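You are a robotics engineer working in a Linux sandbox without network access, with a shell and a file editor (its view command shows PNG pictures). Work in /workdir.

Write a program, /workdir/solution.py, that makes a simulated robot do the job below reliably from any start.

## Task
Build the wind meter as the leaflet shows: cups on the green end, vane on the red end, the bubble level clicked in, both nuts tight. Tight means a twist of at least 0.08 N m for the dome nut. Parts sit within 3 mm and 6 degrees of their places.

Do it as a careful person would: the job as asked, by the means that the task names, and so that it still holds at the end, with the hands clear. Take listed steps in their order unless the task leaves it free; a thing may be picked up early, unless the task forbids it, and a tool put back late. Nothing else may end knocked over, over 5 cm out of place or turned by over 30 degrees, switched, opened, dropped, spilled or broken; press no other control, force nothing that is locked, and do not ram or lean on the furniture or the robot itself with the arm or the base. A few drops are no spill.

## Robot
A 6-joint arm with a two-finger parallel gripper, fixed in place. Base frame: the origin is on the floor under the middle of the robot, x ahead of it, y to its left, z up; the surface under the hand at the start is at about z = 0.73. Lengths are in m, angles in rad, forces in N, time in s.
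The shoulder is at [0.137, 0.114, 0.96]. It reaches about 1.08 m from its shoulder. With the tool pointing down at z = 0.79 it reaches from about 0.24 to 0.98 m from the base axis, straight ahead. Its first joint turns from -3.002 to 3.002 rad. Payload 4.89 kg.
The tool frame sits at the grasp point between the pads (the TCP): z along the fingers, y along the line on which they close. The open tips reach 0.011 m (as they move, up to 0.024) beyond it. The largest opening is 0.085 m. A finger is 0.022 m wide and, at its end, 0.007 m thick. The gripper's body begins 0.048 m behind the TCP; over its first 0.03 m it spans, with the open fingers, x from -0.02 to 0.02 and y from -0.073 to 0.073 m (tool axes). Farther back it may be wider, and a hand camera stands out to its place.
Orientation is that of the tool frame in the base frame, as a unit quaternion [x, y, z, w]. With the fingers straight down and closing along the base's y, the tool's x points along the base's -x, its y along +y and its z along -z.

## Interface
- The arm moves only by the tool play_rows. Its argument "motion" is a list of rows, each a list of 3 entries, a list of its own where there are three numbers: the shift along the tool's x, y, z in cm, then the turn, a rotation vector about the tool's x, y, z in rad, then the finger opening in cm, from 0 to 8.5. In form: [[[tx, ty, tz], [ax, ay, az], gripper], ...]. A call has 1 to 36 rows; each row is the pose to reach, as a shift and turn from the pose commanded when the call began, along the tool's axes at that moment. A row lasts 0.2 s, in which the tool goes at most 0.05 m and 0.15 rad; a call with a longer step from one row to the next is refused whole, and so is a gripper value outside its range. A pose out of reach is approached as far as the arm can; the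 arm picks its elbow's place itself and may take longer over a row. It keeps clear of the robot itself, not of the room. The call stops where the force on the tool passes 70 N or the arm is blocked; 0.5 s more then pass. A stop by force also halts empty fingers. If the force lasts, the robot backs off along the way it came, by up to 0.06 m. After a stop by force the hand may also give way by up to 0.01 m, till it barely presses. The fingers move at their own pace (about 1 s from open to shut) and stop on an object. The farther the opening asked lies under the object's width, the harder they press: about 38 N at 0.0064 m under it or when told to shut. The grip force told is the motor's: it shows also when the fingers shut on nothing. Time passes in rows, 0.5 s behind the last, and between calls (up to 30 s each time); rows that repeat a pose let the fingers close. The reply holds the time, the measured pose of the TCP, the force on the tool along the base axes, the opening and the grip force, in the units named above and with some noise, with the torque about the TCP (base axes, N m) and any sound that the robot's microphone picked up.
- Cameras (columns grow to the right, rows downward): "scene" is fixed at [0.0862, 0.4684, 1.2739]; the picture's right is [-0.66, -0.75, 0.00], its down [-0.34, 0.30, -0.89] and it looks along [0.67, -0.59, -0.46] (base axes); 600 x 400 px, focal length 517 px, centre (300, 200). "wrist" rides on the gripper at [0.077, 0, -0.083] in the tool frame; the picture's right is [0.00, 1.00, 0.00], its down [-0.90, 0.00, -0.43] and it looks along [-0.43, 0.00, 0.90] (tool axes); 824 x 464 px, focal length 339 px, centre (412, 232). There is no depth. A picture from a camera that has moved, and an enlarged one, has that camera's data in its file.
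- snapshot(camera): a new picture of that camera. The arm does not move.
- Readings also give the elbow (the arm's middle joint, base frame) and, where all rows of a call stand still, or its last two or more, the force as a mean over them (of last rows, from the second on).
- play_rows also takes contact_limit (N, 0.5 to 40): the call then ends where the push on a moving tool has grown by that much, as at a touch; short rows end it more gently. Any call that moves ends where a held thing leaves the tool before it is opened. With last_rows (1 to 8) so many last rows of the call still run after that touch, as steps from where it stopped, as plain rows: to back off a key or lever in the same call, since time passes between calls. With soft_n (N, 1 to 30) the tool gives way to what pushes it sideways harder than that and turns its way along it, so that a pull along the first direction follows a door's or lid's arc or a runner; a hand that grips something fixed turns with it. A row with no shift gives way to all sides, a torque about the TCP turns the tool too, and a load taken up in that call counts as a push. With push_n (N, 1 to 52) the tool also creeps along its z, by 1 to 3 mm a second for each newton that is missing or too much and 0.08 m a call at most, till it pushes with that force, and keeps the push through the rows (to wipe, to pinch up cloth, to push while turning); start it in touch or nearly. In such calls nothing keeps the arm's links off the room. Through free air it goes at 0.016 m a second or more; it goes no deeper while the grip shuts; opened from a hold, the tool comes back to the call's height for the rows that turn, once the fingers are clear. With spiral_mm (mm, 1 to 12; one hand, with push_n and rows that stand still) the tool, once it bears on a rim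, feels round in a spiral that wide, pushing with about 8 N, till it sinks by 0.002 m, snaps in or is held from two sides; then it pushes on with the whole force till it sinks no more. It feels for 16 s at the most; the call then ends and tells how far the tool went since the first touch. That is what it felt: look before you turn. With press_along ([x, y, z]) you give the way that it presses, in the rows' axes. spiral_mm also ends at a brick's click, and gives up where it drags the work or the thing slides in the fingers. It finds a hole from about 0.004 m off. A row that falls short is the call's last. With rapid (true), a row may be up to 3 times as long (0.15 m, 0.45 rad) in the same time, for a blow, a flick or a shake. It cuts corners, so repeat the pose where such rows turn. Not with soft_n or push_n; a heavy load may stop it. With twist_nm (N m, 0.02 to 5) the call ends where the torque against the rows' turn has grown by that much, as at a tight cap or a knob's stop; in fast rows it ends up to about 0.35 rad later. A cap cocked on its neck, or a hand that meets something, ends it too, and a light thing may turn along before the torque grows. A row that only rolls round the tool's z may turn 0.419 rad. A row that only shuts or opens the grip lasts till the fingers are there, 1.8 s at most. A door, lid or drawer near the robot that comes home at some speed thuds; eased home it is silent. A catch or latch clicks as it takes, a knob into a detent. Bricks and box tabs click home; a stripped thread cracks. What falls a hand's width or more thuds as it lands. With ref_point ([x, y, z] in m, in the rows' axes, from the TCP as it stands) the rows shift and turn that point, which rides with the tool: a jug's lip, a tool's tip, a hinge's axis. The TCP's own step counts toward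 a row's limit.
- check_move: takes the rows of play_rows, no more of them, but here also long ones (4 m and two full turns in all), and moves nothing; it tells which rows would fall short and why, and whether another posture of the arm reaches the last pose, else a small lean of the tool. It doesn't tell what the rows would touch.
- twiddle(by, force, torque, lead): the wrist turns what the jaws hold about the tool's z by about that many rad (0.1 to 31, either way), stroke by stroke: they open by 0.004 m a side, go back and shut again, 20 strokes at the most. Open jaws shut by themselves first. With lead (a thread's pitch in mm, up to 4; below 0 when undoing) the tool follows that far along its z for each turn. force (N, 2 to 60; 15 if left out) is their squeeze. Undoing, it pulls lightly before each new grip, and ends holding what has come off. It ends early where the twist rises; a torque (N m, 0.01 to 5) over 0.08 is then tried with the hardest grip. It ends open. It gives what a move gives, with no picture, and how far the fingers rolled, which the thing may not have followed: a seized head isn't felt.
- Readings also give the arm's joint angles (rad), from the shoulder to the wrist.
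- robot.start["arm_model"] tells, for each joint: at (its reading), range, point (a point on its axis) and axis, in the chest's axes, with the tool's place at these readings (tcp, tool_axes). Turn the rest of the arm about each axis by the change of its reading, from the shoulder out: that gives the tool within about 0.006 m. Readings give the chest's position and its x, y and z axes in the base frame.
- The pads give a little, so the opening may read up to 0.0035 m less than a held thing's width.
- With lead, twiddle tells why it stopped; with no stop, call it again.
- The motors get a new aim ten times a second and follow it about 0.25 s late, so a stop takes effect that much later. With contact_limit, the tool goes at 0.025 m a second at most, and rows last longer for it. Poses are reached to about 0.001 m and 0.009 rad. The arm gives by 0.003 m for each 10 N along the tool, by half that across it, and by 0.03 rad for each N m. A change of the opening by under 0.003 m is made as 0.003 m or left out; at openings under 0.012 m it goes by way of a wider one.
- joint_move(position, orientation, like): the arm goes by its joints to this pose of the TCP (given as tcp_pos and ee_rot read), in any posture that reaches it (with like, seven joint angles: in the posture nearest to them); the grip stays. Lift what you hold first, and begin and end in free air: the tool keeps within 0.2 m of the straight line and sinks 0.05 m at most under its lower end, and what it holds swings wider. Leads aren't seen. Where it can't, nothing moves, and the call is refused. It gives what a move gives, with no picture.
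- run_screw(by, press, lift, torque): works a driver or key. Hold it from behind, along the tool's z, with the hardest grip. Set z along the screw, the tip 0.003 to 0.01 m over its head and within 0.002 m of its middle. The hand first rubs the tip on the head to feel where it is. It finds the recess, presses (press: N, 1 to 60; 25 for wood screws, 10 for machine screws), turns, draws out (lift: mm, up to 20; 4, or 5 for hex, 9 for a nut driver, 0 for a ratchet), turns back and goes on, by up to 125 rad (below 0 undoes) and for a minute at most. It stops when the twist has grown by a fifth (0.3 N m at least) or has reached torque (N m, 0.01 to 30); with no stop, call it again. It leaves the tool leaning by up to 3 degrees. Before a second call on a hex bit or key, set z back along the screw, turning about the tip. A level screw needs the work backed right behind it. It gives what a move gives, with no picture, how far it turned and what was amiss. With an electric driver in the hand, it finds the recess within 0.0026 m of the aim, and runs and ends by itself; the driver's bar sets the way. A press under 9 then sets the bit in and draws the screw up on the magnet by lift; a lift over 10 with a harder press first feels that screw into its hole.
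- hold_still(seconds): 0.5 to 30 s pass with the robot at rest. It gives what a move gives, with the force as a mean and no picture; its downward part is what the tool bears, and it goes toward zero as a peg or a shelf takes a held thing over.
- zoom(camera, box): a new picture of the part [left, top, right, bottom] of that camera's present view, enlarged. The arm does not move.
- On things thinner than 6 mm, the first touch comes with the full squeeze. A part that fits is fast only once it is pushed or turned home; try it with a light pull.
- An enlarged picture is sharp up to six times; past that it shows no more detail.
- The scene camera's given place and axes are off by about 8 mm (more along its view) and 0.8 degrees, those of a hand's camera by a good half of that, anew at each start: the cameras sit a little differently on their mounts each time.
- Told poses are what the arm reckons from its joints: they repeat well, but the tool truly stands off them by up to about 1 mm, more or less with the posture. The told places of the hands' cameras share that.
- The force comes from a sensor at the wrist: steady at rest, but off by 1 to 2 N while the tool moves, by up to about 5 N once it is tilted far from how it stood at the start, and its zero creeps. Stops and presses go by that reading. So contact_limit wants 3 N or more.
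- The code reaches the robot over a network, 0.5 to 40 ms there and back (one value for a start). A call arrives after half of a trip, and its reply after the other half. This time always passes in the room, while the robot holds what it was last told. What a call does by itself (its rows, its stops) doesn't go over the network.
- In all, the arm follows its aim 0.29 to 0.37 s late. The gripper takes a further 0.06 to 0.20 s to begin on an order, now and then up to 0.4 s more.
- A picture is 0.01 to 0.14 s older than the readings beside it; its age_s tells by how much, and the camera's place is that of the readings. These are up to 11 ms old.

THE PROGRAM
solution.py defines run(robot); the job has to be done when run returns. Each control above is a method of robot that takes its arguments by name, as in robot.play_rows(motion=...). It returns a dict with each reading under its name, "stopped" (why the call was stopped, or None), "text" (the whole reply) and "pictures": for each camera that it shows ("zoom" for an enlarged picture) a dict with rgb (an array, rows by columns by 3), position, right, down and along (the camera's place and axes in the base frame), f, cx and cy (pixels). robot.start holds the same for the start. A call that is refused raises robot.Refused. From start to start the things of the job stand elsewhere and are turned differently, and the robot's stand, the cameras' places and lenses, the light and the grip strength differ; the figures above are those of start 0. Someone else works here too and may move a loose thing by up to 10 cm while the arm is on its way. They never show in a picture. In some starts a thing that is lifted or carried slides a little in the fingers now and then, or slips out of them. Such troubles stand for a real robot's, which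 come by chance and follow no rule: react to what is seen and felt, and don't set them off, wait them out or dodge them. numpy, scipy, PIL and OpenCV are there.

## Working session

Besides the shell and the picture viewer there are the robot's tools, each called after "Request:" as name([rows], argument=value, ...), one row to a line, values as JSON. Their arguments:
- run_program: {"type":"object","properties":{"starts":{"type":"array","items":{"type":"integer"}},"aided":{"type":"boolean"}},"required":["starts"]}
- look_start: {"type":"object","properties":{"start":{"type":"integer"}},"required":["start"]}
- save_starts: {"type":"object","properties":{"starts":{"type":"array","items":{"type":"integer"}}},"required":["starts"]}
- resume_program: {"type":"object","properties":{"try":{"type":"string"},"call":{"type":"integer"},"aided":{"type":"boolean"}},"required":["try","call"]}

Start 0 reads:
clock: 0.0
tcp_pos: [0.5533, -0.1724, 1.0202]
ee_rot: [-0.001, 1.0, 0.0, 0.0]
ft_force: [0.0, 0.0, 0.0]
ft_torque: [0.0, 0.0, 0.0]
grip_width: 0.0851
grasp_force: 0.0
joint angles: [-0.595, 0.077, 0.0, 1.81, 1.887, 1.571, -0.597]
elbow: [0.0908, -0.012, 1.3841]
chest position: [0.0001, -0.0001, 0.96]
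chest axes: [[1.0, 0.0004, 0.0], [-0.0004, 1.0, 0.0], [0.0, 0.0, 1.0]]
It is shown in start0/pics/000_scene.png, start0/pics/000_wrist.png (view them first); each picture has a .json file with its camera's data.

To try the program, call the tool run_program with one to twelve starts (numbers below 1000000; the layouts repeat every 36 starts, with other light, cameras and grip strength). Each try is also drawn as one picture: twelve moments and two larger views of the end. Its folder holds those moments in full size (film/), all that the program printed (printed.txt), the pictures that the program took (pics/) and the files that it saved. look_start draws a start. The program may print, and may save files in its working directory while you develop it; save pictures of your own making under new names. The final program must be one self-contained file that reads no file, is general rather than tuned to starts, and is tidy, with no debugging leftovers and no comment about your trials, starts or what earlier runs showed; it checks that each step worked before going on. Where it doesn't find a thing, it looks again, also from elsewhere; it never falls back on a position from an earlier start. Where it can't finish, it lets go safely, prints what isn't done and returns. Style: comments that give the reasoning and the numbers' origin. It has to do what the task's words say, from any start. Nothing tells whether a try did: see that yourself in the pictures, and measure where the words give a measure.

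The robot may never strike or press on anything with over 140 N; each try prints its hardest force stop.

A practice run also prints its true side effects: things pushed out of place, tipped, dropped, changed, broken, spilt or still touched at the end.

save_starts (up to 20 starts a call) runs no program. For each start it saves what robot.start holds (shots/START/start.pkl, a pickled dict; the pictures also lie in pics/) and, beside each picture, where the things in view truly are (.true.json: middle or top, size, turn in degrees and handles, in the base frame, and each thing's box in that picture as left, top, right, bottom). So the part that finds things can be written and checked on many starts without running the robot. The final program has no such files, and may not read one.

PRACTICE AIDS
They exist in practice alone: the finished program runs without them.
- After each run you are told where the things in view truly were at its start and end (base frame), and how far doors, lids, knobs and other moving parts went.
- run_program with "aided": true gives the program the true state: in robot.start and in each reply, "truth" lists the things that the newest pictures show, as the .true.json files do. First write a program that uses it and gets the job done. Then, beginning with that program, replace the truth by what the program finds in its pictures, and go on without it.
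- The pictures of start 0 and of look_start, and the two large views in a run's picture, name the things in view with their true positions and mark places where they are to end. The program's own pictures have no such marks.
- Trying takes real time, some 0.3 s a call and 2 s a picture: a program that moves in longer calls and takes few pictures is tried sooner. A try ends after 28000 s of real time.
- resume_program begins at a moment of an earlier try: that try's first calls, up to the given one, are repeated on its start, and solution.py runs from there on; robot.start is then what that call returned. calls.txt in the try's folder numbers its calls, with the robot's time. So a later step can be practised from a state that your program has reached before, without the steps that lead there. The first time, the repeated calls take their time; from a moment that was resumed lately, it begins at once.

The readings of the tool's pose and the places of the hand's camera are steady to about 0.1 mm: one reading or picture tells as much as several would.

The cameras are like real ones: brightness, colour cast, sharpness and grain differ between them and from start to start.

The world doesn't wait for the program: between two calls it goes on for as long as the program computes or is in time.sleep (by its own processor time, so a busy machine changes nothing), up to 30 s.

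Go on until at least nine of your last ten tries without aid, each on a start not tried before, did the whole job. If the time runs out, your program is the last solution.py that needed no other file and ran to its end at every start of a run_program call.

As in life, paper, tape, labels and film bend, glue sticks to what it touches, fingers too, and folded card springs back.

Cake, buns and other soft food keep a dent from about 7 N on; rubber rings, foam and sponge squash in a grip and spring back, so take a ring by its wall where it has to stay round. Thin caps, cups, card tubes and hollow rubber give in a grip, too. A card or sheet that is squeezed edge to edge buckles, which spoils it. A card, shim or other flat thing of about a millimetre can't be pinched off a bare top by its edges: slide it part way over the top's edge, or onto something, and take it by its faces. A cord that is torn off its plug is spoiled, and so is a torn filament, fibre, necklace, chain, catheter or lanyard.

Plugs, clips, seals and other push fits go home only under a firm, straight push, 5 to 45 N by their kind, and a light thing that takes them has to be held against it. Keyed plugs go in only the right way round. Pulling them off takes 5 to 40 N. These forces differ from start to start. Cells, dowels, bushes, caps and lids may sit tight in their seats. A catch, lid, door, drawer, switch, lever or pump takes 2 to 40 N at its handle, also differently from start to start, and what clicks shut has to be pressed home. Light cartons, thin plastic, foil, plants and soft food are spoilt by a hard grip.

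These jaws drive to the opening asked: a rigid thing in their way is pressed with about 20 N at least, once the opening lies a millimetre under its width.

```bash
cd /workdir; ls -laR . | head -50; cat start0/pics/*.json; nproc; free -g; python3 -V
```

```text
.:
total 16
drwxr-xr-x  4 agent agent 4096 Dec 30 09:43 .
drwxr-xr-x 22 root  root  4096 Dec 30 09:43 ..
drwxr-xr-x  2 agent agent 4096 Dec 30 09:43 pics
drwxr-xr-x  3 agent agent 4096 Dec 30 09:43 start0

./pics:
total 8
drwxr-xr-x 2 agent agent 4096 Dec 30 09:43 .
drwxr-xr-x 4 agent agent 4096 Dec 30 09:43 ..

./start0:
total 12
drwxr-xr-x 3 agent agent 4096 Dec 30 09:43 .
drwxr-xr-x 4 agent agent 4096 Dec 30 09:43 ..
drwxr-xr-x 2 agent agent 4096 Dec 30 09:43 pics

./start0/pics:
total 908
drwxr-xr-x 2 agent agent   4096 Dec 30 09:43 .
drwxr-xr-x 3 agent agent   4096 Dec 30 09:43 ..
-rw-r--r-- 1 agent agent    198 Jan  1  1970 000_scene.json
-rw-r--r-- 1 agent agent 394845 Jan  1  1970 000_scene.png
-rw-r--r-- 1 agent agent    198 Jan  1  1970 000_wrist.json
-rw-r--r-- 1 agent agent 516057 Jan  1  1970 000_wrist.png
{"position": [0.0862, 0.4684, 1.2739], "right": [-0.661, -0.7504, 0.0], "down": [-0.3432, 0.3023, -0.8893], "along": [0.6673, -0.5878, -0.4573], "f": 517.2, "cx": 300.0, "cy": 200.0, "age_s": 0.016}{"position": [0.4759, -0.1726, 1.1027], "right": [-0.0007, 1.0, -0.0012], "down": [0.9027, 0.0012, 0.4302], "along": [0.4302, -0.0008, -0.9027], "f": 339.0, "cx": 412.0, "cy": 232.0, "age_s": 0.024}2
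               total        used        free      shared  buff/cache   available
Mem:               3           0           3           0           0           3
Swap:              0           0           0
Python 3.13.15
```

View /workdir/start0/pics/000_scene.png

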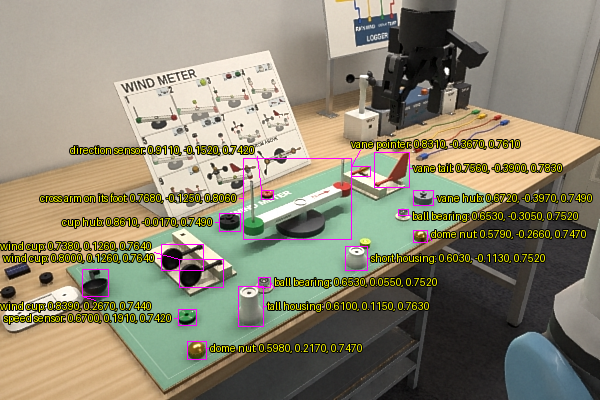

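View /workdir/start0/pics/000_wrist.png

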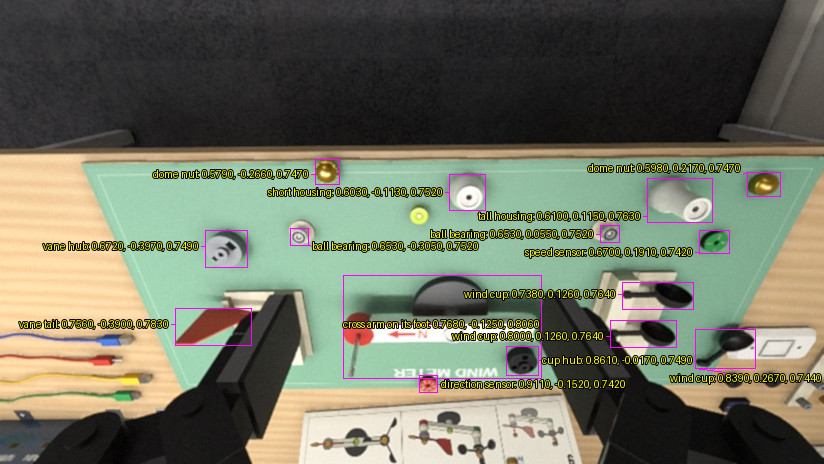

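Request:
save_starts(starts=[0,1,2,3,4,5,6,7,8,9,10,11,12,13,14,15,16,17])

```text
shots/0: start.pkl, pics/000_scene.true.json, pics/000_wrist.true.json
shots/1: start.pkl, pics/000_scene.true.json, pics/000_wrist.true.json
shots/2: start.pkl, pics/000_scene.true.json, pics/000_wrist.true.json
shots/3: start.pkl, pics/000_scene.true.json, pics/000_wrist.true.json
shots/4: start.pkl, pics/000_scene.true.json, pics/000_wrist.true.json
shots/5: start.pkl, pics/000_scene.true.json, pics/000_wrist.true.json
shots/6: start.pkl, pics/000_scene.true.json, pics/000_wrist.true.json
shots/7: start.pkl, pics/000_scene.true.json, pics/000_wrist.true.json
shots/8: start.pkl, pics/000_scene.true.json, pics/000_wrist.true.json
shots/9: start.pkl, pics/000_scene.true.json, pics/000_wrist.true.json
shots/10: start.pkl, pics/000_scene.true.json, pics/000_wrist.true.json
shots/11: start.pkl, pics/000_scene.true.json, pics/000_wrist.true.json
shots/12: start.pkl, pics/000_scene.true.json, pics/000_wrist.true.json
shots/13: start.pkl, pics/000_scene.true.json, pics/000_wrist.true.json
shots/14: start.pkl, pics/000_scene.true.json, pics/000_wrist.true.json
shots/15: start.pkl, pics/000_scene.true.json, pics/000_wrist.true.json
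shots/16: start.pkl, pics/000_scene.true.json, pics/000_wrist.true.json
shots/17: start.pkl, pics/000_scene.true.json, pics/000_wrist.true.json
```

```bash
cd /workdir; cat > solution.py <<'EOF'
import numpy as np
from PIL import Image
def run(robot):
    s=robot.start
    for k,v in s.items():
        if k!='pictures': print(k, v)
    print([m for m in dir(robot) if not m.startswith('_')])
    for i,b in enumerate([[110,45,310,205],[110,45,210,125],[200,45,300,125],[130,110,230,190],[210,100,310,180]]):
        r=robot.zoom(camera='scene',box=b)
        print(r['text'])
        p=r['pictures']['zoom']
        print({k:(v if k!='rgb' else v.shape) for k,v in p.items()})
EOF
```

```text
(no output)
```

Request:
run_program(starts=[0], aided=true)

```text
start 0: the program ran to its end; ended at 0 s after 5 calls; force stops 0; side effects: none; picture: runs/002_start0/film.png
truly, at the start (base frame, m): cross arm on its foot middle [0.768, -0.125, 0.806], turned -90.0 degrees; speed sensor middle [0.67, 0.191, 0.742], turned 94.0 degrees; tall housing middle [0.61, 0.115, 0.763], turned 170.0 degrees; ball bearing middle [0.653, 0.055, 0.752], turned -90.0 degrees; cup hub middle [0.861, -0.017, 0.749], turned 176.0 degrees; wind cup middle [0.839, 0.267, 0.744], turned 168.0 degrees; wind cup middle [0.8, 0.126, 0.764], turned 90.0 degrees; wind cup middle [0.738, 0.126, 0.764], turned 90.0 degrees; direction sensor middle [0.911, -0.152, 0.742], turned 79.0 degrees; short housing middle [0.603, -0.113, 0.752], turned -30.0 degrees; ball bearing middle [0.653, -0.305, 0.752], turned -90.0 degrees; vane hub middle [0.672, -0.397, 0.749], turned -54.0 degrees; vane tail middle [0.756, -0.39, 0.783], turned -90.0 degrees; vane pointer middle [0.831, -0.367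, 0.761], turned -90.0 degrees; dome nut middle [0.598, 0.217, 0.747], turned 125.0 degrees; dome nut middle [0.579, -0.266, 0.747], turned 99.0 degrees
truly, at the end (base frame, m): cross arm on its foot middle [0.768, -0.125, 0.806], turned -90.0 degrees; speed sensor middle [0.67, 0.191, 0.742], turned 94.0 degrees; tall housing middle [0.61, 0.115, 0.763], turned 170.0 degrees; ball bearing middle [0.653, 0.055, 0.752], turned -90.0 degrees; cup hub middle [0.861, -0.017, 0.749], turned 176.0 degrees; wind cup middle [0.839, 0.267, 0.744], turned 168.0 degrees; wind cup middle [0.8, 0.126, 0.764], turned 90.0 degrees; wind cup middle [0.738, 0.126, 0.764], turned 90.0 degrees; direction sensor middle [0.911, -0.152, 0.742], turned 79.0 degrees; short housing middle [0.603, -0.113, 0.752], turned -30.0 degrees; ball bearing middle [0.653, -0.305, 0.752], turned -90.0 degrees; vane hub middle [0.672, -0.397, 0.749], turned -54.0 degrees; vane tail middle [0.756, -0.39, 0.783], turned -90.0 degrees; vane pointer middle [0.831, -0.367, 0.761], turned -90.0 degrees; dome nut middle [0.598, 0.217, 0.747], turned 125.0 degrees; dome nut middle [0.579, -0.266, 0.747], turned 99.0 degrees
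'yaw': 125.0, 'tilt': 0, 'foot_top_z': [0.738, 0.756]}, {'name': 'dome nut', 'centre': [0.579, -0.266, 0.747], 'size': [0.024, 0.023, 0.018], 'yaw': 99.0, 'tilt': 0, 'foot_top_z': [0.738, 0.756]}]
arm_model {'at': [-0.59603, 0.07645, 0.0, 1.80956, 1.88618, 1.57132, -0.59673], 'range': [[-2.96706, 2.96706], [-1.65806, 1.95477], [0.0, 0.0], [0.03491, 2.86234], [-1.15192, 4.76475], [-2.96706, 2.96706], [-3.05433, 3.05433]], 'point': [[0.06, 0.0, 0.0], [0.1375, 0.1142, 0.0], [0.1375, 0.1142, 0.0], [0.0908, -0.0124, 0.4238], [0.3992, -0.2216, 0.3022], [0.4705, -0.1165, 0.3022], [0.5533, -0.1727, 0.2022]], 'axis': [[0.0, 0.0, 1.0], [0.5613, 0.8276, 0.0], [0.0, 0.0, 0.0], [0.5613, 0.8276, 0.0], [-0.5613, -0.8276, 0.0], [-0.8276, 0.5613, -0.0002], [-0.0001, -0.0005, -1.0]], 'slides': [False, False, False, False, False, False, False], 'tcp': [0.5532, -0.1728, 0.0602], 'tool_axes': [[-1.0, -0.0008, 0.0001], [-0.0008, 1.0, -0.0005], [-0.0001, -0.0005, -1.0]]}
['Refused', 'start']
2.50 times; it has an f, cx and cy of its own
{'position': array([0.0862, 0.4684, 1.2739]), 'right': array([-0.661 , -0.7504,  0.    ]), 'down': array([-0.3432,  0.3023, -0.8893]), 'along': array([ 0.6673, -0.5878, -0.4573]), 'f': 1292.9, 'cx': 525.0, 'cy': 387.5, 'age_s': 0.022, 'rgb': (400, 600, 3)}
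5.00 times; it has an f, cx and cy of its own
{'position': array([0.0862, 0.4684, 1.2739]), 'right': array([-0.661 , -0.7504,  0.    ]), 'down': array([-0.3432,  0.3023, -0.8893]), 'along': array([ 0.6673, -0.5878, -0.4573]), 'f': 2585.8, 'cx': 1000.0, 'cy': 775.0, 'age_s': 0.029, 'rgb': (400, 600, 3)}
5.00 times; it has an f, cx and cy of its own
{'position': array([0.0862, 0.4684, 1.2739]), 'right': array([-0.661 , -0.7504,  0.    ]), 'down': array([-0.3432,  0.3023, -0.8893]), 'along': array([ 0.6673, -0.5878, -0.4573]), 'f': 2585.8, 'cx': 550.0, 'cy': 775.0, 'age_s': 0.036, 'rgb': (400, 600, 3)}
5.00 times; it has an f, cx and cy of its own
{'position': array([0.0862, 0.4684, 1.2739]), 'right': array([-0.661 , -0.7504,  0.    ]), 'down': array([-0.3432,  0.3023, -0.8893]), 'along': array([ 0.6673, -0.5878, -0.4573]), 'f': 2585.8, 'cx': 900.0, 'cy': 450.0, 'age_s': 0.042, 'rgb': (400, 600, 3)}
5.00 times; it has an f, cx and cy of its own
{'position': array([0.0862, 0.4684, 1.2739]), 'right': array([-0.661 , -0.7504,  0.    ]), 'down': array([-0.3432,  0.3023, -0.8893]), 'along': array([ 0.6673, -0.5878, -0.4573]), 'f': 2585.8, 'cx': 500.0, 'cy': 500.0, 'age_s': 0.039, 'rgb': (400, 600, 3)}
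```

```bash
cd /workdir; ls -R runs | head -50; cat runs/002_start0/printed.txt | cut -c1-600 | head -20; python3 - <<'EOF'
import json
for t in json.load(open('shots/0/pics/000_wrist.true.json')): print(t)
EOF
```

```text
runs:
002_start0

runs/002_start0:
calls.txt
film
film.png
pics
printed.txt
solution.py

runs/002_start0/film:
00_0s.png
01_0s.png
02_0s.png
03_0s.png
04_0s.png
05_0s.png
06_0s.png
07_0s.png
08_0s.png
09_0s.png
10_0s.png
11_0s.png

runs/002_start0/pics:
000_scene.json
000_scene.png
000_wrist.json
000_wrist.png
001_zoom.json
001_zoom.png
002_zoom.json
002_zoom.png
003_zoom.json
003_zoom.png
004_zoom.json
004_zoom.png
005_zoom.json
005_zoom.png
stopped None
text clock: 0.0
tcp_pos: [0.5533, -0.1724, 1.0202]
ee_rot: [-0.001, 1.0, 0.0, 0.0]
ft_force: [0.0, 0.0, 0.0]
ft_torque: [0.0, 0.0, 0.0]
grip_width: 0.0851
grasp_force: 0.0
joint angles: [-0.595, 0.077, 0.0, 1.81, 1.887, 1.571, -0.597]
elbow: [0.0908, -0.012, 1.3841]
chest position: [0.0001, -0.0001, 0.96]
chest axes: [[1.0, 0.0004, 0.0], [-0.0004, 1.0, 0.0], [0.0, 0.0, 1.0]]
clock 0.0
tcp_pos [0.5533, -0.1724, 1.0202]
ee_rot [-0.001, 1.0, 0.0, 0.0]
ft_force [0.0, 0.0, 0.0]
ft_torque [0.0, 0.0, 0.0]
grip_width 0.0851
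grasp_force 0.0
joint angles [-0.595, 0.077, 0.0, 1.81, 1.887, 1.571, -0.597]
time_s
things
```

```bash
cd /workdir; tail -n +21 runs/002_start0/printed.txt | cut -c1-200 | head -20; cat shots/0/pics/000_wrist.true.json | head -c 5000
```

```text
elbow [0.0908, -0.012, 1.3841]
chest position [0.0001, -0.0001, 0.96]
chest axes [[1.0, 0.0004, 0.0], [-0.0004, 1.0, 0.0], [0.0, 0.0, 1.0]]
truth [{'name': 'cross arm on its foot', 'centre': [0.768, -0.125, 0.806], 'size': [0.269, 0.1, 0.136], 'yaw': -90.0, 'tilt': 0, 'foot_top_z': [0.738, 0.874]}, {'name': 'speed sensor', 'centre': [0.67
arm_model {'at': [-0.59603, 0.07645, 0.0, 1.80956, 1.88618, 1.57132, -0.59673], 'range': [[-2.96706, 2.96706], [-1.65806, 1.95477], [0.0, 0.0], [0.03491, 2.86234], [-1.15192, 4.76475], [-2.96706, 2.96
['Refused', 'start']
2.50 times; it has an f, cx and cy of its own
{'position': array([0.0862, 0.4684, 1.2739]), 'right': array([-0.661 , -0.7504,  0.    ]), 'down': array([-0.3432,  0.3023, -0.8893]), 'along': array([ 0.6673, -0.5878, -0.4573]), 'f': 1292.9, 'cx': 5
5.00 times; it has an f, cx and cy of its own
{'position': array([0.0862, 0.4684, 1.2739]), 'right': array([-0.661 , -0.7504,  0.    ]), 'down': array([-0.3432,  0.3023, -0.8893]), 'along': array([ 0.6673, -0.5878, -0.4573]), 'f': 2585.8, 'cx': 1
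5.00 times; it has an f, cx and cy of its own
{'position': array([0.0862, 0.4684, 1.2739]), 'right': array([-0.661 , -0.7504,  0.    ]), 'down': array([-0.3432,  0.3023, -0.8893]), 'along': array([ 0.6673, -0.5878, -0.4573]), 'f': 2585.8, 'cx': 5
5.00 times; it has an f, cx and cy of its own
{'position': array([0.0862, 0.4684, 1.2739]), 'right': array([-0.661 , -0.7504,  0.    ]), 'down': array([-0.3432,  0.3023, -0.8893]), 'along': array([ 0.6673, -0.5878, -0.4573]), 'f': 2585.8, 'cx': 9
5.00 times; it has an f, cx and cy of its own
{'position': array([0.0862, 0.4684, 1.2739]), 'right': array([-0.661 , -0.7504,  0.    ]), 'down': array([-0.3432,  0.3023, -0.8893]), 'along': array([ 0.6673, -0.5878, -0.4573]), 'f': 2585.8, 'cx': 5
{"time_s": 0.0, "things": [{"name": "cross arm on its foot", "centre": [0.768, -0.125, 0.806], "size": [0.269, 0.1, 0.136], "yaw": -90.0, "tilt": 0, "foot_top_z": [0.738, 0.874], "box": [343, 275, 541, 378]}, {"name": "speed sensor", "centre": [0.67, 0.191, 0.742], "size": [0.027, 0.027, 0.009], "yaw": 94.0, "tilt": 0, "foot_top_z": [0.738, 0.747], "box": [699, 230, 729, 253]}, {"name": "tall housing", "centre": [0.61, 0.115, 0.763], "size": [0.038, 0.038, 0.05], "yaw": 170.0, "tilt": 0, "foot_top_z": [0.738, 0.788], "box": [647, 178, 712, 222]}, {"name": "ball bearing", "centre": [0.653, 0.055, 0.752], "size": [0.019, 0.018, 0.006], "yaw": -90.0, "tilt": 0, "foot_top_z": [0.749, 0.755], "box": [600, 225, 619, 242]}, {"name": "cup hub", "centre": [0.861, -0.017, 0.749], "size": [0.042, 0.042, 0.022], "yaw": 176.0, "tilt": 0, "foot_top_z": [0.738, 0.76], "box": [506, 346, 538, 375]}, {"name": "wind cup", "centre": [0.839, 0.267, 0.744], "size": [0.08, 0.021, 0.04], "yaw": 168.0, "tilt": 90, "foot_top_z": [0.725, 0.763], "box": [695, 329, 755, 368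]}, {"name": "wind cup", "centre": [0.8, 0.126, 0.764], "size": [0.08, 0.021, 0.04], "yaw": 90.0, "tilt": 5, "foot_top_z": [0.743, 0.786], "box": [610, 320, 676, 347]}, {"name": "wind cup", "centre": [0.738, 0.126, 0.764], "size": [0.08, 0.021, 0.04], "yaw": 90.0, "tilt": 5, "foot_top_z": [0.743, 0.786], "box": [622, 282, 693, 309]}, {"name": "direction sensor", "centre": [0.911, -0.152, 0.742], "size": [0.027, 0.027, 0.009], "yaw": 79.0, "tilt": 0, "foot_top_z": [0.738, 0.747], "box": [419, 375, 437, 392]}, {"name": "short housing", "centre": [0.603, -0.113, 0.752], "size": [0.038, 0.038, 0.028], "yaw": -30.0, "tilt": 0, "foot_top_z": [0.738, 0.766], "box": [449, 174, 485, 210]}, {"name": "ball bearing", "centre": [0.653, -0.305, 0.752], "size": [0.019, 0.018, 0.006], "yaw": -90.0, "tilt": 0, "foot_top_z": [0.749, 0.755], "box": [290, 228, 308, 245]}, {"name": "vane hub", "centre": [0.672, -0.397, 0.749], "size": [0.042, 0.042, 0.022], "yaw": -54.0, "tilt": 0, "foot_top_z": [0.738, 0.76], "box": [205, 230, 247, 267]}, {"name": "vane tail", "centre": [0.756, -0.39, 0.783], "size": [0.108, 0.011, 0.066], "yaw": -90.0, "tilt": 0, "foot_top_z": [0.75, 0.816], "box": [175, 308, 251, 345]}, {"name": "vane pointer", "centre": [0.831, -0.367, 0.761], "size": [0.062, 0.014, 0.022], "yaw": -90.0, "tilt": 0, "foot_top_z": [0.75, 0.772]}, {"name": "dome nut", "centre": [0.598, 0.217, 0.747], "size": [0.024, 0.023, 0.018], "yaw": 125.0, "tilt": 0, "foot_top_z": [0.738, 0.756], "box": [747, 172, 780, 196]}, {"name": "dome nut", "centre": [0.579, -0.266, 0.747], "size": [0.024, 0.023, 0.018], "yaw": 99.0, "tilt": 0, "foot_top_z": [0.738, 0.756], "box": [315, 159, 339, 184]}]}
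```

View /workdir/runs/002_start0/pics/001_zoom.png

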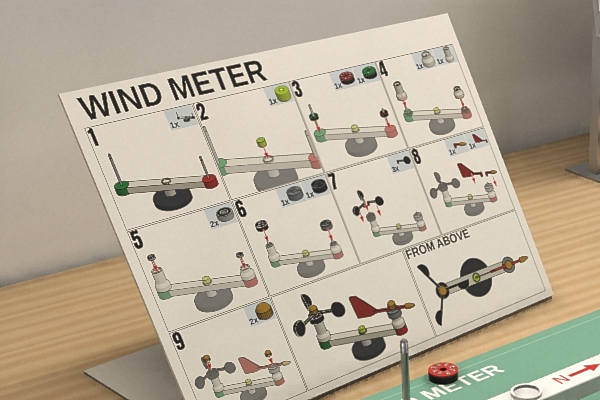

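```bash
mkdir -p /workdir/dev; cd /workdir/dev; cat > base.py <<'EOF'
import numpy as np, cv2, time
from scipy.spatial.transform import Rotation as Rot
np.set_printoptions(precision=4, suppress=True, linewidth=200)
CAM_T=np.array([0.077,0,-0.083])
def unit(v): v=np.array(v,float); return v/np.linalg.norm(v)
def down(yaw=0., tilt=0.):
    """tool z down, camera on the side opposite to heading yaw; tilt>0 points the fingers along the heading"""
    R0=np.array([[-1,0,0],[0,1,0],[0,0,-1.]])
    return Rot.from_euler('z',yaw).as_matrix()@Rot.from_euler('y',-tilt).as_matrix()@R0
class Arm:
    def __init__(s,robot):
        s.r=robot; s.take(robot.start); s.grip=min(8.5,s.width*100)
    def take(s,r):
        s.last=r
        s.p=np.array(r['tcp_pos'],float); s.R=Rot.from_quat(r['ee_rot']).as_matrix()
        s.F=np.array(r['ft_force']); s.width=r['grip_width']
        return r
    def rows(s,p,R,grip,step=0.04,astep=0.12):
        d=s.R.T@(np.array(p)-s.p); a=Rot.from_matrix(s.R.T@R).as_rotvec()
        n=max(1,int(np.ceil(max(np.linalg.norm(d)/step,np.linalg.norm(a)/astep))))
        return [[list(map(float,d*100*k/n)),list(map(float,a*k/n)),float(grip)] for k in range(1,n+1)]
    def go(s,p,R=None,grip=None,step=0.04,astep=0.12,hold=0,**kw):
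        if R is None: R=s.R
        if grip is not None: s.grip=grip
        while True:
            rows=s.rows(p,R,s.grip,step,astep)
            if len(rows)+hold<=36:
                return s.take(s.r.play_rows(motion=rows+[rows[-1]]*hold,**kw))
            r=s.take(s.r.play_rows(motion=rows[:30],**kw))
            if r['stopped']: return r
    def truth(s):
        return s.last.get('truth')
EOF
cat > mk.sh <<'EOF'
#!/bin/bash
cd /workdir/dev; cat "$@" > ../solution.py
EOF
chmod +x mk.sh
cat > e1.py <<'EOF'
def run(robot):
    a=Arm(robot)
    r=a.go([0.80,-0.11,0.98],down(0,0.45),hold=2)
    print(r['text'], list(r['pictures']))
    r=robot.snapshot(camera='wrist')
    robot.zoom(camera='wrist',box=[200,60,624,300])
EOF
./mk.sh base.py e1.py
```

```text
(no output)
```

Request:
run_program(starts=[0])

```text
start 0: the program ran to its end; ended at 3 s after 3 calls; force stops 0; side effects: none; picture: runs/003_start0/film.png
truly, at the start (base frame, m): cross arm on its foot middle [0.768, -0.125, 0.806], turned -90.0 degrees; speed sensor middle [0.67, 0.191, 0.742], turned 94.0 degrees; tall housing middle [0.61, 0.115, 0.763], turned 170.0 degrees; ball bearing middle [0.653, 0.055, 0.752], turned -90.0 degrees; cup hub middle [0.861, -0.017, 0.749], turned 176.0 degrees; wind cup middle [0.839, 0.267, 0.744], turned 168.0 degrees; wind cup middle [0.8, 0.126, 0.764], turned 90.0 degrees; wind cup middle [0.738, 0.126, 0.764], turned 90.0 degrees; direction sensor middle [0.911, -0.152, 0.742], turned 79.0 degrees; short housing middle [0.603, -0.113, 0.752], turned -30.0 degrees; ball bearing middle [0.653, -0.305, 0.752], turned -90.0 degrees; vane hub middle [0.672, -0.397, 0.749], turned -54.0 degrees; vane tail middle [0.756, -0.39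, 0.783], turned -90.0 degrees; vane pointer middle [0.831, -0.367, 0.761], turned -90.0 degrees; dome nut middle [0.598, 0.217, 0.747], turned 125.0 degrees; dome nut middle [0.579, -0.266, 0.747], turned 99.0 degrees
truly, at the end (base frame, m): cross arm on its foot middle [0.768, -0.125, 0.806], turned -90.0 degrees; speed sensor middle [0.67, 0.191, 0.742], turned 94.0 degrees; tall housing middle [0.61, 0.115, 0.763], turned 170.0 degrees; ball bearing middle [0.653, 0.055, 0.752], turned -90.0 degrees; cup hub middle [0.861, -0.017, 0.749], turned 176.0 degrees; wind cup middle [0.839, 0.267, 0.744], turned 168.0 degrees; wind cup middle [0.8, 0.126, 0.764], turned 90.0 degrees; wind cup middle [0.738, 0.126, 0.764], turned 90.0 degrees; direction sensor middle [0.911, -0.152, 0.742], turned 79.0 degrees; short housing middle [0.603, -0.113, 0.752], turned -30.0 degrees; ball bearing middle [0.653, -0.305, 0.752], turned -90.0 degrees; vane hub middle [0.672, -0.397, 0.749], turned -54.0 degrees; vane tail middle [0.756, -0.39, 0.783], turned -90.0 degrees; vane pointer middle [0.831, -0.367, 0.761], turned -90.0 degrees; dome nut middle [0.598, 0.217, 0.747], turned 125.0 degrees; dome nut middle [0.579, -0.266, 0.747], turned 99.0 degrees
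clock: 2.5
tcp_pos: [0.7994, -0.1105, 0.9793]
ee_rot: [0.001, 0.975, 0.001, 0.222]
ft_force: [-0.7, -1.1, -0.9]
mean force: [0.38, -1.03, -0.59]
ft_torque: [0.15, -0.15, 0.08]
grip_width: 0.0851
grasp_force: 0.1
joint angles: [-0.382, 0.468, 0.0, 1.587, 2.475, 1.407, -0.346]
elbow: [0.241, -0.0649, 1.339]
joints allow a turn about the tool's z of: [3.316, -2.618]
chest position: [0.0001, -0.0001, 0.96]
chest axes: [[1.0, 0.0, 0.0], [0.0, 1.0, 0.0], [0.0, 0.0, 1.0]] []
```

View /workdir/runs/003_start0/pics/002_zoom.png

```text
The path /workdir/runs/003_start0/pics/002_zoom.png does not exist. Please provide a valid path.
```

```bash
cd /workdir; ls runs/003_start0/pics; cat runs/003_start0/calls.txt | cut -c1-300
```

```text
000_scene.json
000_scene.png
000_wrist.json
000_wrist.png
002_wrist.json
002_wrist.png
003_zoom.json
003_zoom.png
1 2.5 s play_rows
2 2.5 s snapshot
3 2.6 s zoom
```

View /workdir/runs/003_start0/pics/002_wrist.png

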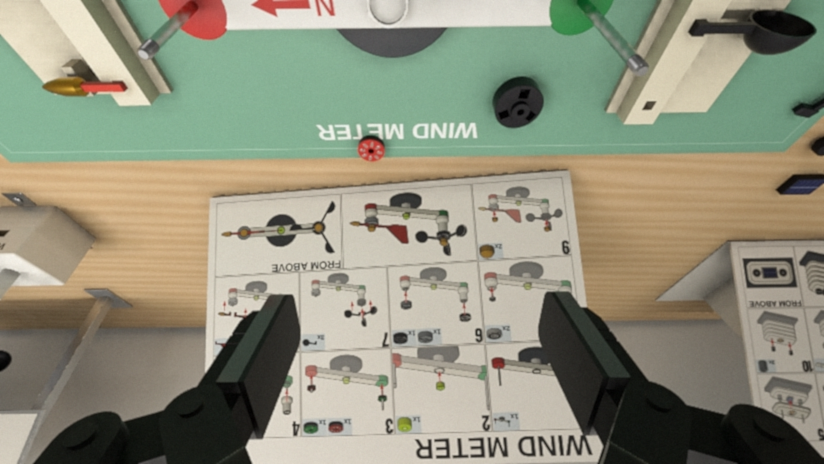

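```bash
cd /workdir/dev; cat > e1.py <<'EOF'
def run(robot):
    a=Arm(robot)
    r=a.go([0.82,-0.11,1.0],down(0,0.85),hold=2)
    r=robot.snapshot(camera='wrist')
    for y in (0,90,180):
      for x in (200,340,480):
        robot.zoom(camera='wrist',box=[x,y+10,x+170,y+106])
EOF
./mk.sh base.py e1.py
```

```text
(no output)
```

Request:
run_program(starts=[0])

```text
start 0: the program ran to its end; ended at 3 s after 11 calls; force stops 0; side effects: none; picture: runs/004_start0/film.png
truly, at the start (base frame, m): cross arm on its foot middle [0.768, -0.125, 0.806], turned -90.0 degrees; speed sensor middle [0.67, 0.191, 0.742], turned 94.0 degrees; tall housing middle [0.61, 0.115, 0.763], turned 170.0 degrees; ball bearing middle [0.653, 0.055, 0.752], turned -90.0 degrees; cup hub middle [0.861, -0.017, 0.749], turned 176.0 degrees; wind cup middle [0.839, 0.267, 0.744], turned 168.0 degrees; wind cup middle [0.8, 0.126, 0.764], turned 90.0 degrees; wind cup middle [0.738, 0.126, 0.764], turned 90.0 degrees; direction sensor middle [0.911, -0.152, 0.742], turned 79.0 degrees; short housing middle [0.603, -0.113, 0.752], turned -30.0 degrees; ball bearing middle [0.653, -0.305, 0.752], turned -90.0 degrees; vane hub middle [0.672, -0.397, 0.749], turned -54.0 degrees; vane tail middle [0.756, -0.39, 0.783], turned -90.0 degrees; vane pointer middle [0.831, -0.367, 0.761], turned -90.0 degrees; dome nut middle [0.598, 0.217, 0.747], turned 125.0 degrees; dome nut middle [0.579, -0.266, 0.747], turned 99.0 degrees
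truly, at the end (base frame, m): cross arm on its foot middle [0.768, -0.125, 0.806], turned -90.0 degrees; speed sensor middle [0.67, 0.191, 0.742], turned 94.0 degrees; tall housing middle [0.61, 0.115, 0.763], turned 170.0 degrees; ball bearing middle [0.653, 0.055, 0.752], turned -90.0 degrees; cup hub middle [0.861, -0.017, 0.749], turned 176.0 degrees; wind cup middle [0.839, 0.267, 0.744], turned 168.0 degrees; wind cup middle [0.8, 0.126, 0.764], turned 90.0 degrees; wind cup middle [0.738, 0.126, 0.764], turned 90.0 degrees; direction sensor middle [0.911, -0.152, 0.742], turned 79.0 degrees; short housing middle [0.603, -0.113, 0.752], turned -30.0 degrees; ball bearing middle [0.653, -0.305, 0.752], turned -90.0 degrees; vane hub middle [0.672, -0.397, 0.749], turned -54.0 degrees; vane tail middle [0.756, -0.39, 0.783], turned -90.0 degrees; vane pointer middle [0.831, -0.367, 0.761], turned -90.0 degrees; dome nut middle [0.598, 0.217, 0.747], turned 125.0 degrees; dome nut middle [0.579, -0.266, 0.747], turned 99.0 degrees
```

```bash
cd /workdir; python3 - <<'EOF'
from PIL import Image
import glob
fs=sorted(glob.glob('runs/004_start0/pics/*zoom.png'))
W=Image.new('RGB',(int(824*(450/170))+10,int(464*(276/96))+10))
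k=0
for y in (0,90,180):
  for x in (200,340,480):
    im=Image.open(fs[k]);k+=1
    W.paste(im,(int((x-200)*824/170),int(y*464/96)))
W=W.rotate(180); W.save('pics/leaf.png'); print(W.size)
EOF
```

```text
(2191, 1344)
```

View /workdir/pics/leaf.png

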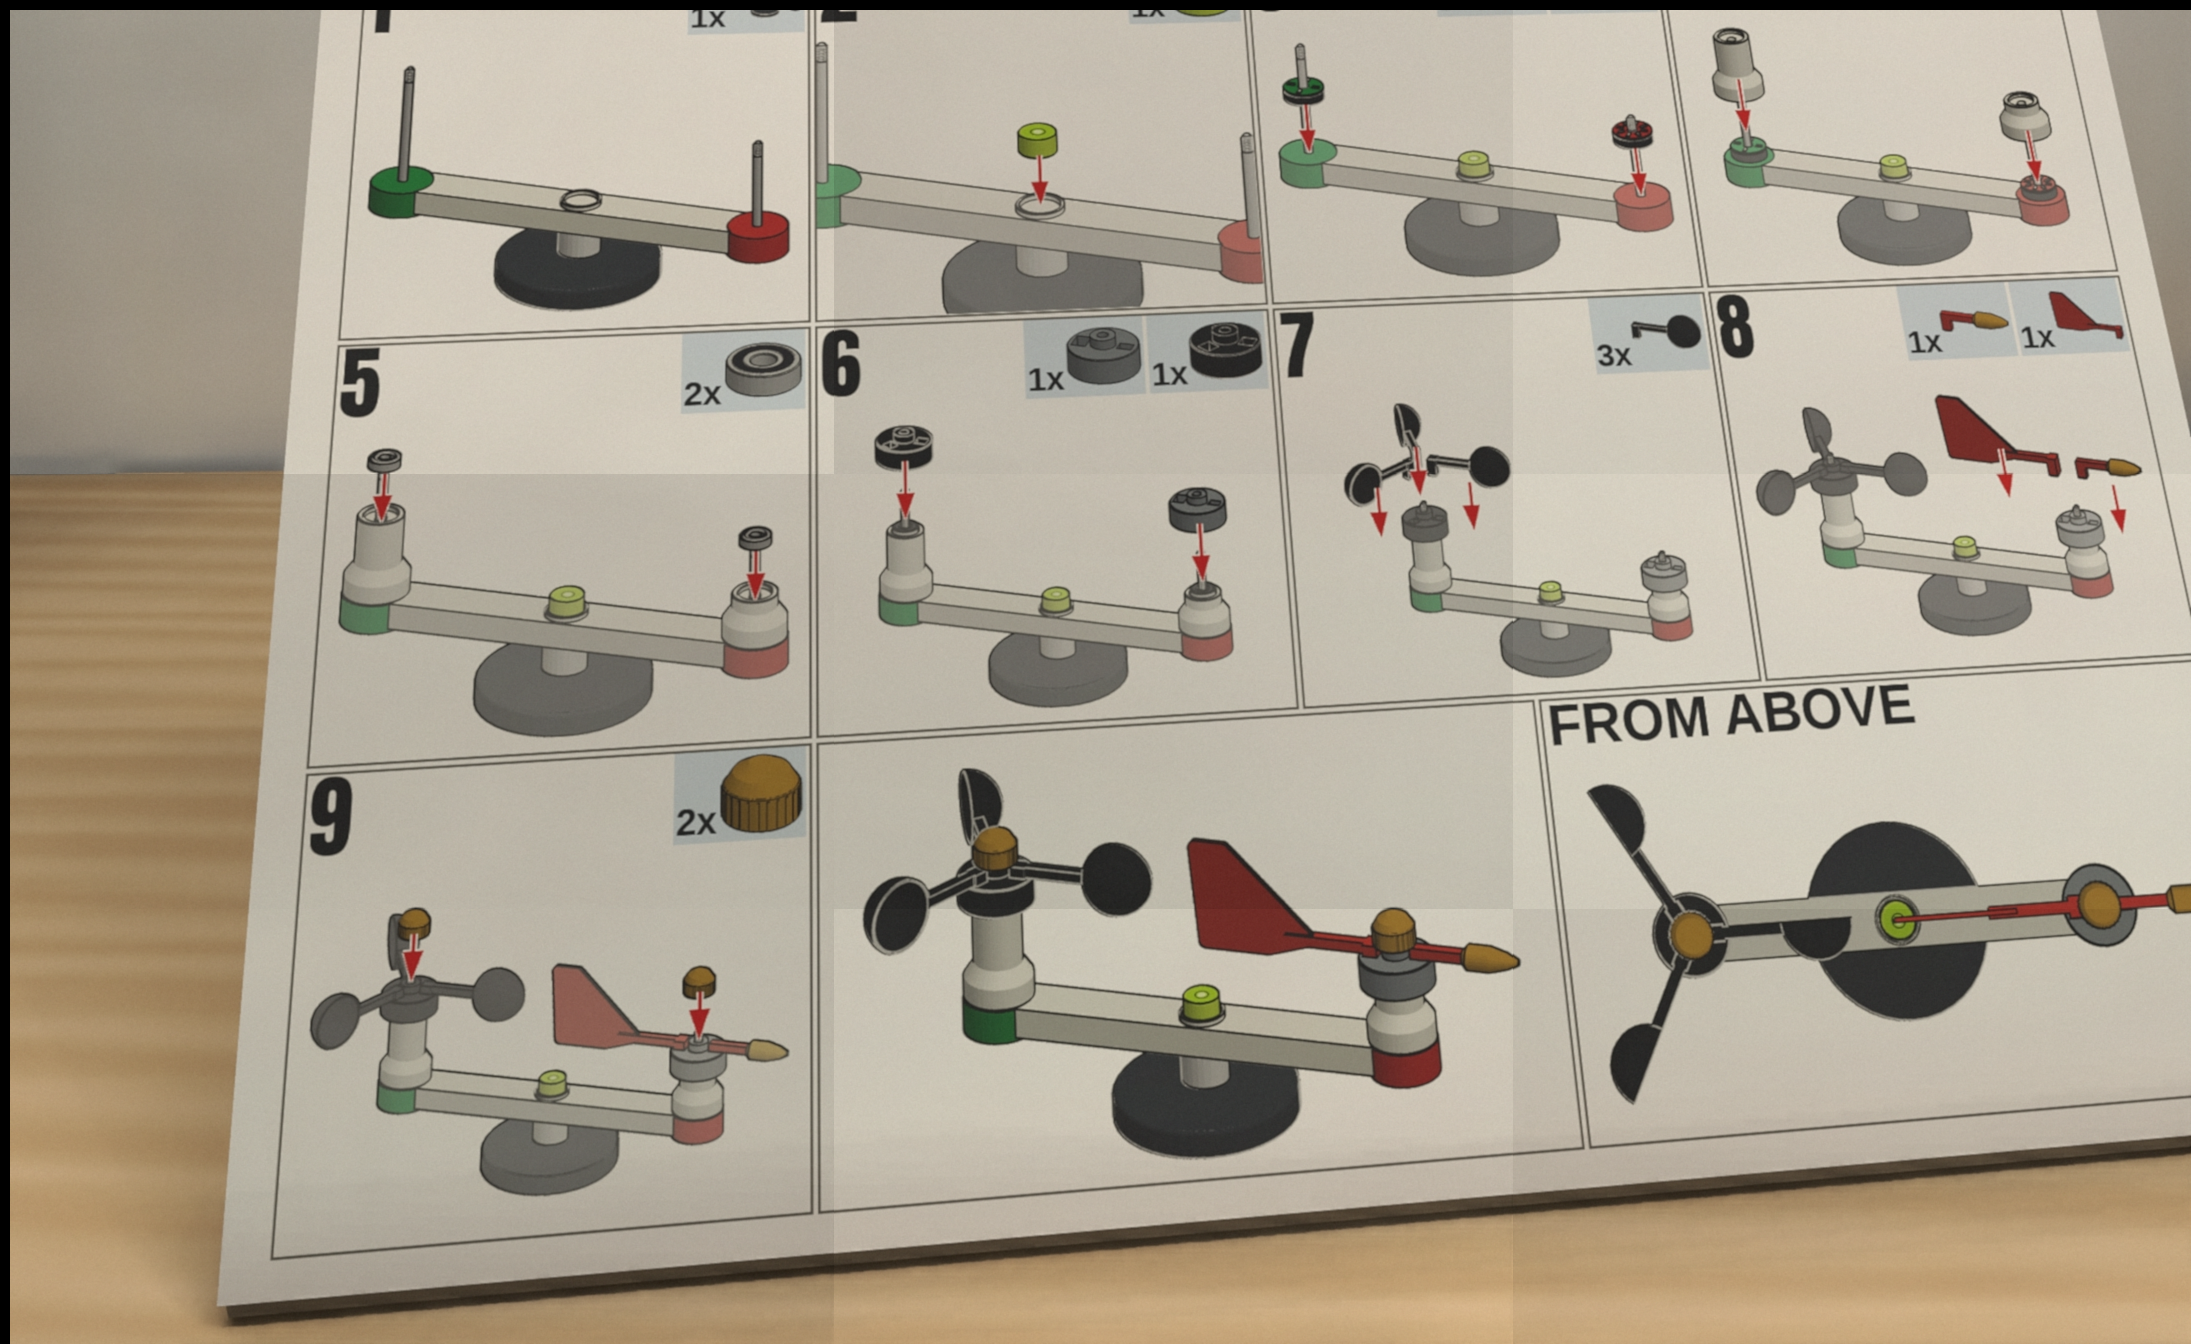

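```bash
cd /workdir; python3 - <<'EOF'
import json,pickle,collections
import numpy as np
D=collections.defaultdict(list)
for s in range(18):
    st=pickle.load(open(f'shots/{s}/start.pkl','rb'))
    T=json.load(open(f'shots/{s}/pics/000_scene.true.json'))['things']
    T2=json.load(open(f'shots/{s}/pics/000_wrist.true.json'))['things']
    seen=set()
    out=[]
    for t in T+T2:
        k=(t['name'],tuple(t['centre']))
        if k in seen: continue
        seen.add(k); D[t['name']].append((s,t))
        if t['name'] in('cross arm on its foot','wind cup','vane tail','vane pointer'): out.append('%s(%.2f,%.2f,%.3f|%d,%d)'%(t['name'].split()[1][:4],*t['centre'],t['yaw'],t['tilt']))
    print(s,len(seen),st['tcp_pos'],np.round(st['pictures']['scene']['position'],2),round(st['pictures']['wrist']['f']),' '.join(out))
for n,L in D.items():
    c=np.array([t['centre'] for s,t in L])
    print(n,len(L),c.min(0),c.max(0),set(tuple(t['size']) for s,t in L),set(t['tilt'] for s,t in L))
EOF
python3 - <<'EOF'
from PIL import Image
W=Image.new('RGB',(1648,464*3))
for i,s in enumerate([1,2,3,4,5,6]):
    W.paste(Image.open(f'/workdir/shots/{s}/pics/000_wrist.png').rotate(180),((i%2)*824,(i//2)*464))
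W.save('/workdir/pics/m.png')
EOF
```

```text
0 16 [0.5533, -0.1724, 1.0202] [0.09 0.47 1.27] 339 arm(0.77,-0.12,0.806|-90,0) cup(0.84,0.27,0.744|168,90) cup(0.80,0.13,0.764|90,5) cup(0.74,0.13,0.764|90,5) tail(0.76,-0.39,0.783|-90,0) poin(0.83,-0.37,0.761|-90,0)
1 16 [0.4266, 0.26, 1.0358] [0.35 0.78 1.1 ] 339 arm(0.82,-0.03,0.806|-90,0) cup(0.94,0.29,0.744|158,90) cup(0.82,0.26,0.751|157,149) cup(0.65,0.19,0.744|56,90) tail(0.81,-0.29,0.783|-90,0) poin(0.88,-0.27,0.761|-90,0)
2 16 [0.2895, -0.374, 1.0417] [0.21 0.65 1.29] 339 arm(0.72,-0.07,0.806|-90,0) cup(0.81,0.24,0.744|-134,90) cup(0.75,0.18,0.764|90,5) cup(0.60,0.18,0.744|145,90) tail(0.71,-0.34,0.783|-90,0) poin(0.78,-0.32,0.761|-90,0)
3 16 [0.4301, 0.2461, 1.0108] [0.51 0.78 1.24] 339 arm(0.91,0.01,0.806|-55,0) cup(1.03,0.27,0.743|-51,56) cup(0.90,0.23,0.764|90,5) cup(0.84,0.23,0.764|90,5) tail(0.86,-0.29,0.783|-90,0) poin(0.93,-0.27,0.761|-90,0)
4 16 [0.585, -0.0491, 1.0887] [ 0.42 -0.79  1.19] 339 arm(0.77,0.03,0.806|-90,0) cup(0.90,0.26,0.744|-80,90) cup(0.85,0.31,0.748|144,125) cup(0.61,0.23,0.744|104,90) tail(0.76,-0.24,0.783|-90,0) poin(0.83,-0.22,0.761|-90,0)
5 16 [0.5584, -0.0491, 1.0693] [0.17 0.51 1.17] 339 arm(0.81,-0.18,0.806|-90,0) cup(0.97,0.15,0.743|51,144) cup(0.84,0.07,0.764|90,5) cup(0.78,0.07,0.764|90,5) tail(0.80,-0.44,0.783|-90,0) poin(0.88,-0.42,0.761|-90,0)
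6 16 [0.5559, 0.25, 1.026] [-0.38  0.75  1.05] 339 arm(0.49,0.53,0.806|-45,0) cup(0.42,0.85,0.738|-55,72) cup(0.36,0.74,0.751|57,89) cup(0.29,0.66,0.750|79,84) tail(0.67,0.33,0.783|-45,0) poin(0.70,0.40,0.761|-45,0)
7 16 [0.4719, 0.3784, 1.0403] [ 0.6  -0.9   1.07] 339 arm(0.82,-0.07,0.806|-90,0) cup(1.01,0.21,0.736|99,90) cup(0.85,0.19,0.749|-66,90) cup(0.72,0.16,0.744|1,90) tail(0.81,-0.34,0.783|-90,0) poin(0.88,-0.32,0.761|-90,0)
8 16 [0.5863, -0.0183, 1.1078] [ 0.41 -0.81  1.23] 339 arm(0.83,-0.06,0.806|-99,0) cup(0.87,0.28,0.744|-40,90) cup(0.85,0.18,0.764|90,5) cup(0.76,0.15,0.752|100,30) tail(0.81,-0.34,0.783|-90,0) poin(0.88,-0.32,0.761|-90,0)
9 16 [0.4288, -0.2654, 1.066] [-0.48 -0.58  1.09] 339 arm(0.38,-0.64,0.806|-136,0) cup(0.65,-0.48,0.746|158,121) cup(0.58,-0.49,0.764|44,5) cup(0.54,-0.44,0.764|44,5) tail(0.18,-0.81,0.783|-136,0) poin(0.25,-0.85,0.761|-136,0)
10 16 [0.495, 0.3583, 1.0452] [ 0.2  -0.71  1.1 ] 339 arm(0.87,-0.03,0.806|-90,0) cup(1.02,0.29,0.742|142,90) cup(0.95,0.27,0.746|89,90) cup(0.84,0.23,0.764|90,5) tail(0.86,-0.29,0.783|-90,0) poin(0.93,-0.27,0.761|-90,0)
11 16 [0.5399, 0.0439, 1.0754] [ 0.3  -0.83  1.26] 339 arm(0.77,-0.12,0.806|-90,0) cup(0.89,0.19,0.744|180,90) cup(0.80,0.13,0.764|90,5) cup(0.65,0.11,0.744|49,90) tail(0.76,-0.39,0.783|-90,0) poin(0.83,-0.37,0.761|-90,0)
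12 16 [0.3919, -0.2238, 1.1056] [0.17 0.77 1.13] 339 arm(0.91,-0.01,0.806|126,0) cup(1.04,0.30,0.739|102,135) cup(0.90,0.28,0.764|90,5) cup(0.84,0.28,0.764|90,5) tail(0.86,-0.24,0.783|-90,0) poin(0.93,-0.22,0.761|-90,0)
13 16 [0.6116, -0.0244, 1.0618] [0.48 0.79 1.14] 339 arm(0.72,-0.03,0.806|-90,0) cup(0.85,0.29,0.744|-3,90) cup(0.76,0.26,0.746|68,90) cup(0.69,0.23,0.764|90,5) tail(0.71,-0.29,0.783|-90,0) poin(0.78,-0.27,0.761|-90,0)
14 16 [0.5427, 0.1406, 1.0294] [0.1  0.57 1.16] 339 arm(0.82,-0.03,0.806|-90,0) cup(0.94,0.24,0.744|-71,90) cup(0.85,0.23,0.764|90,5) cup(0.79,0.23,0.764|90,5) tail(0.81,-0.29,0.783|-90,0) poin(0.88,-0.27,0.761|-90,0)
15 16 [0.3958, -0.3227, 1.0311] [0.01 0.6  1.29] 339 arm(0.76,0.06,0.806|90,0) cup(0.91,0.33,0.736|129,90) cup(0.75,0.28,0.764|90,5) cup(0.69,0.28,0.764|90,5) tail(0.71,-0.24,0.783|-90,0) poin(0.78,-0.22,0.761|-90,0)
16 16 [0.4377, -0.066, 1.0082] [0.18 0.58 1.2 ] 339 arm(0.77,-0.07,0.806|-90,0) cup(0.94,0.21,0.739|54,90) cup(0.83,0.21,0.747|124,94) cup(0.74,0.18,0.764|90,5) tail(0.76,-0.34,0.783|-90,0) poin(0.83,-0.32,0.761|-90,0)
17 16 [0.415, -0.1184, 1.0082] [ 0.52 -0.91  1.07] 339 arm(0.82,-0.10,0.806|-51,0) cup(0.86,0.13,0.764|90,5) cup(0.80,0.13,0.764|90,5) cup(0.74,0.13,0.764|90,5) tail(0.76,-0.39,0.783|-90,0) poin(0.83,-0.37,0.761|-90,0)
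cross arm on its foot 18 [ 0.379 -0.638  0.806] [0.91  0.525 0.806] {(0.269, 0.1, 0.136)} {0}
speed sensor 18 [ 0.22  -0.615  0.742] [0.967 0.662 0.742] {(0.027, 0.027, 0.009)} {0}
tall housing 18 [ 0.151 -0.778  0.763] [0.907 0.625 0.763] {(0.038, 0.038, 0.05)} {0}
ball bearing 36 [ 0.17  -0.68   0.752] [0.753 0.571 0.752] {(0.019, 0.018, 0.006)} {0}
cup hub 18 [ 0.211 -0.371  0.749] [0.936 0.542 0.749] {(0.042, 0.042, 0.022)} {0}
wind cup 54 [ 0.289 -0.486  0.736] [1.041 0.848 0.764] {(0.08, 0.021, 0.04)} {121, 5, 135, 72, 144, 84, 149, 94, 56, 89, 90, 125, 30}
direction sensor 17 [ 0.43  -0.673  0.742] [0.958 0.325 0.742] {(0.027, 0.027, 0.009)} {0}
short housing 18 [ 0.478 -0.727  0.752] [1.008 0.438 0.752] {(0.038, 0.038, 0.028)} {0}
vane hub 18 [ 0.358 -0.806  0.749] [0.948 0.515 0.749] {(0.042, 0.042, 0.022)} {0}
vane tail 18 [ 0.18  -0.813  0.783] [0.856 0.329 0.783] {(0.108, 0.011, 0.066)} {0}
vane pointer 18 [ 0.249 -0.851  0.761] [0.931 0.399 0.761] {(0.062, 0.014, 0.022)} {0}
dome nut 36 [ 0.236 -0.558  0.747] [0.827 0.45  0.747] {(0.024, 0.023, 0.018)} {0}
bubble level 1 [0.697 0.105 0.744] [0.697 0.105 0.744] {(0.02, 0.02, 0.012)} {0}
```

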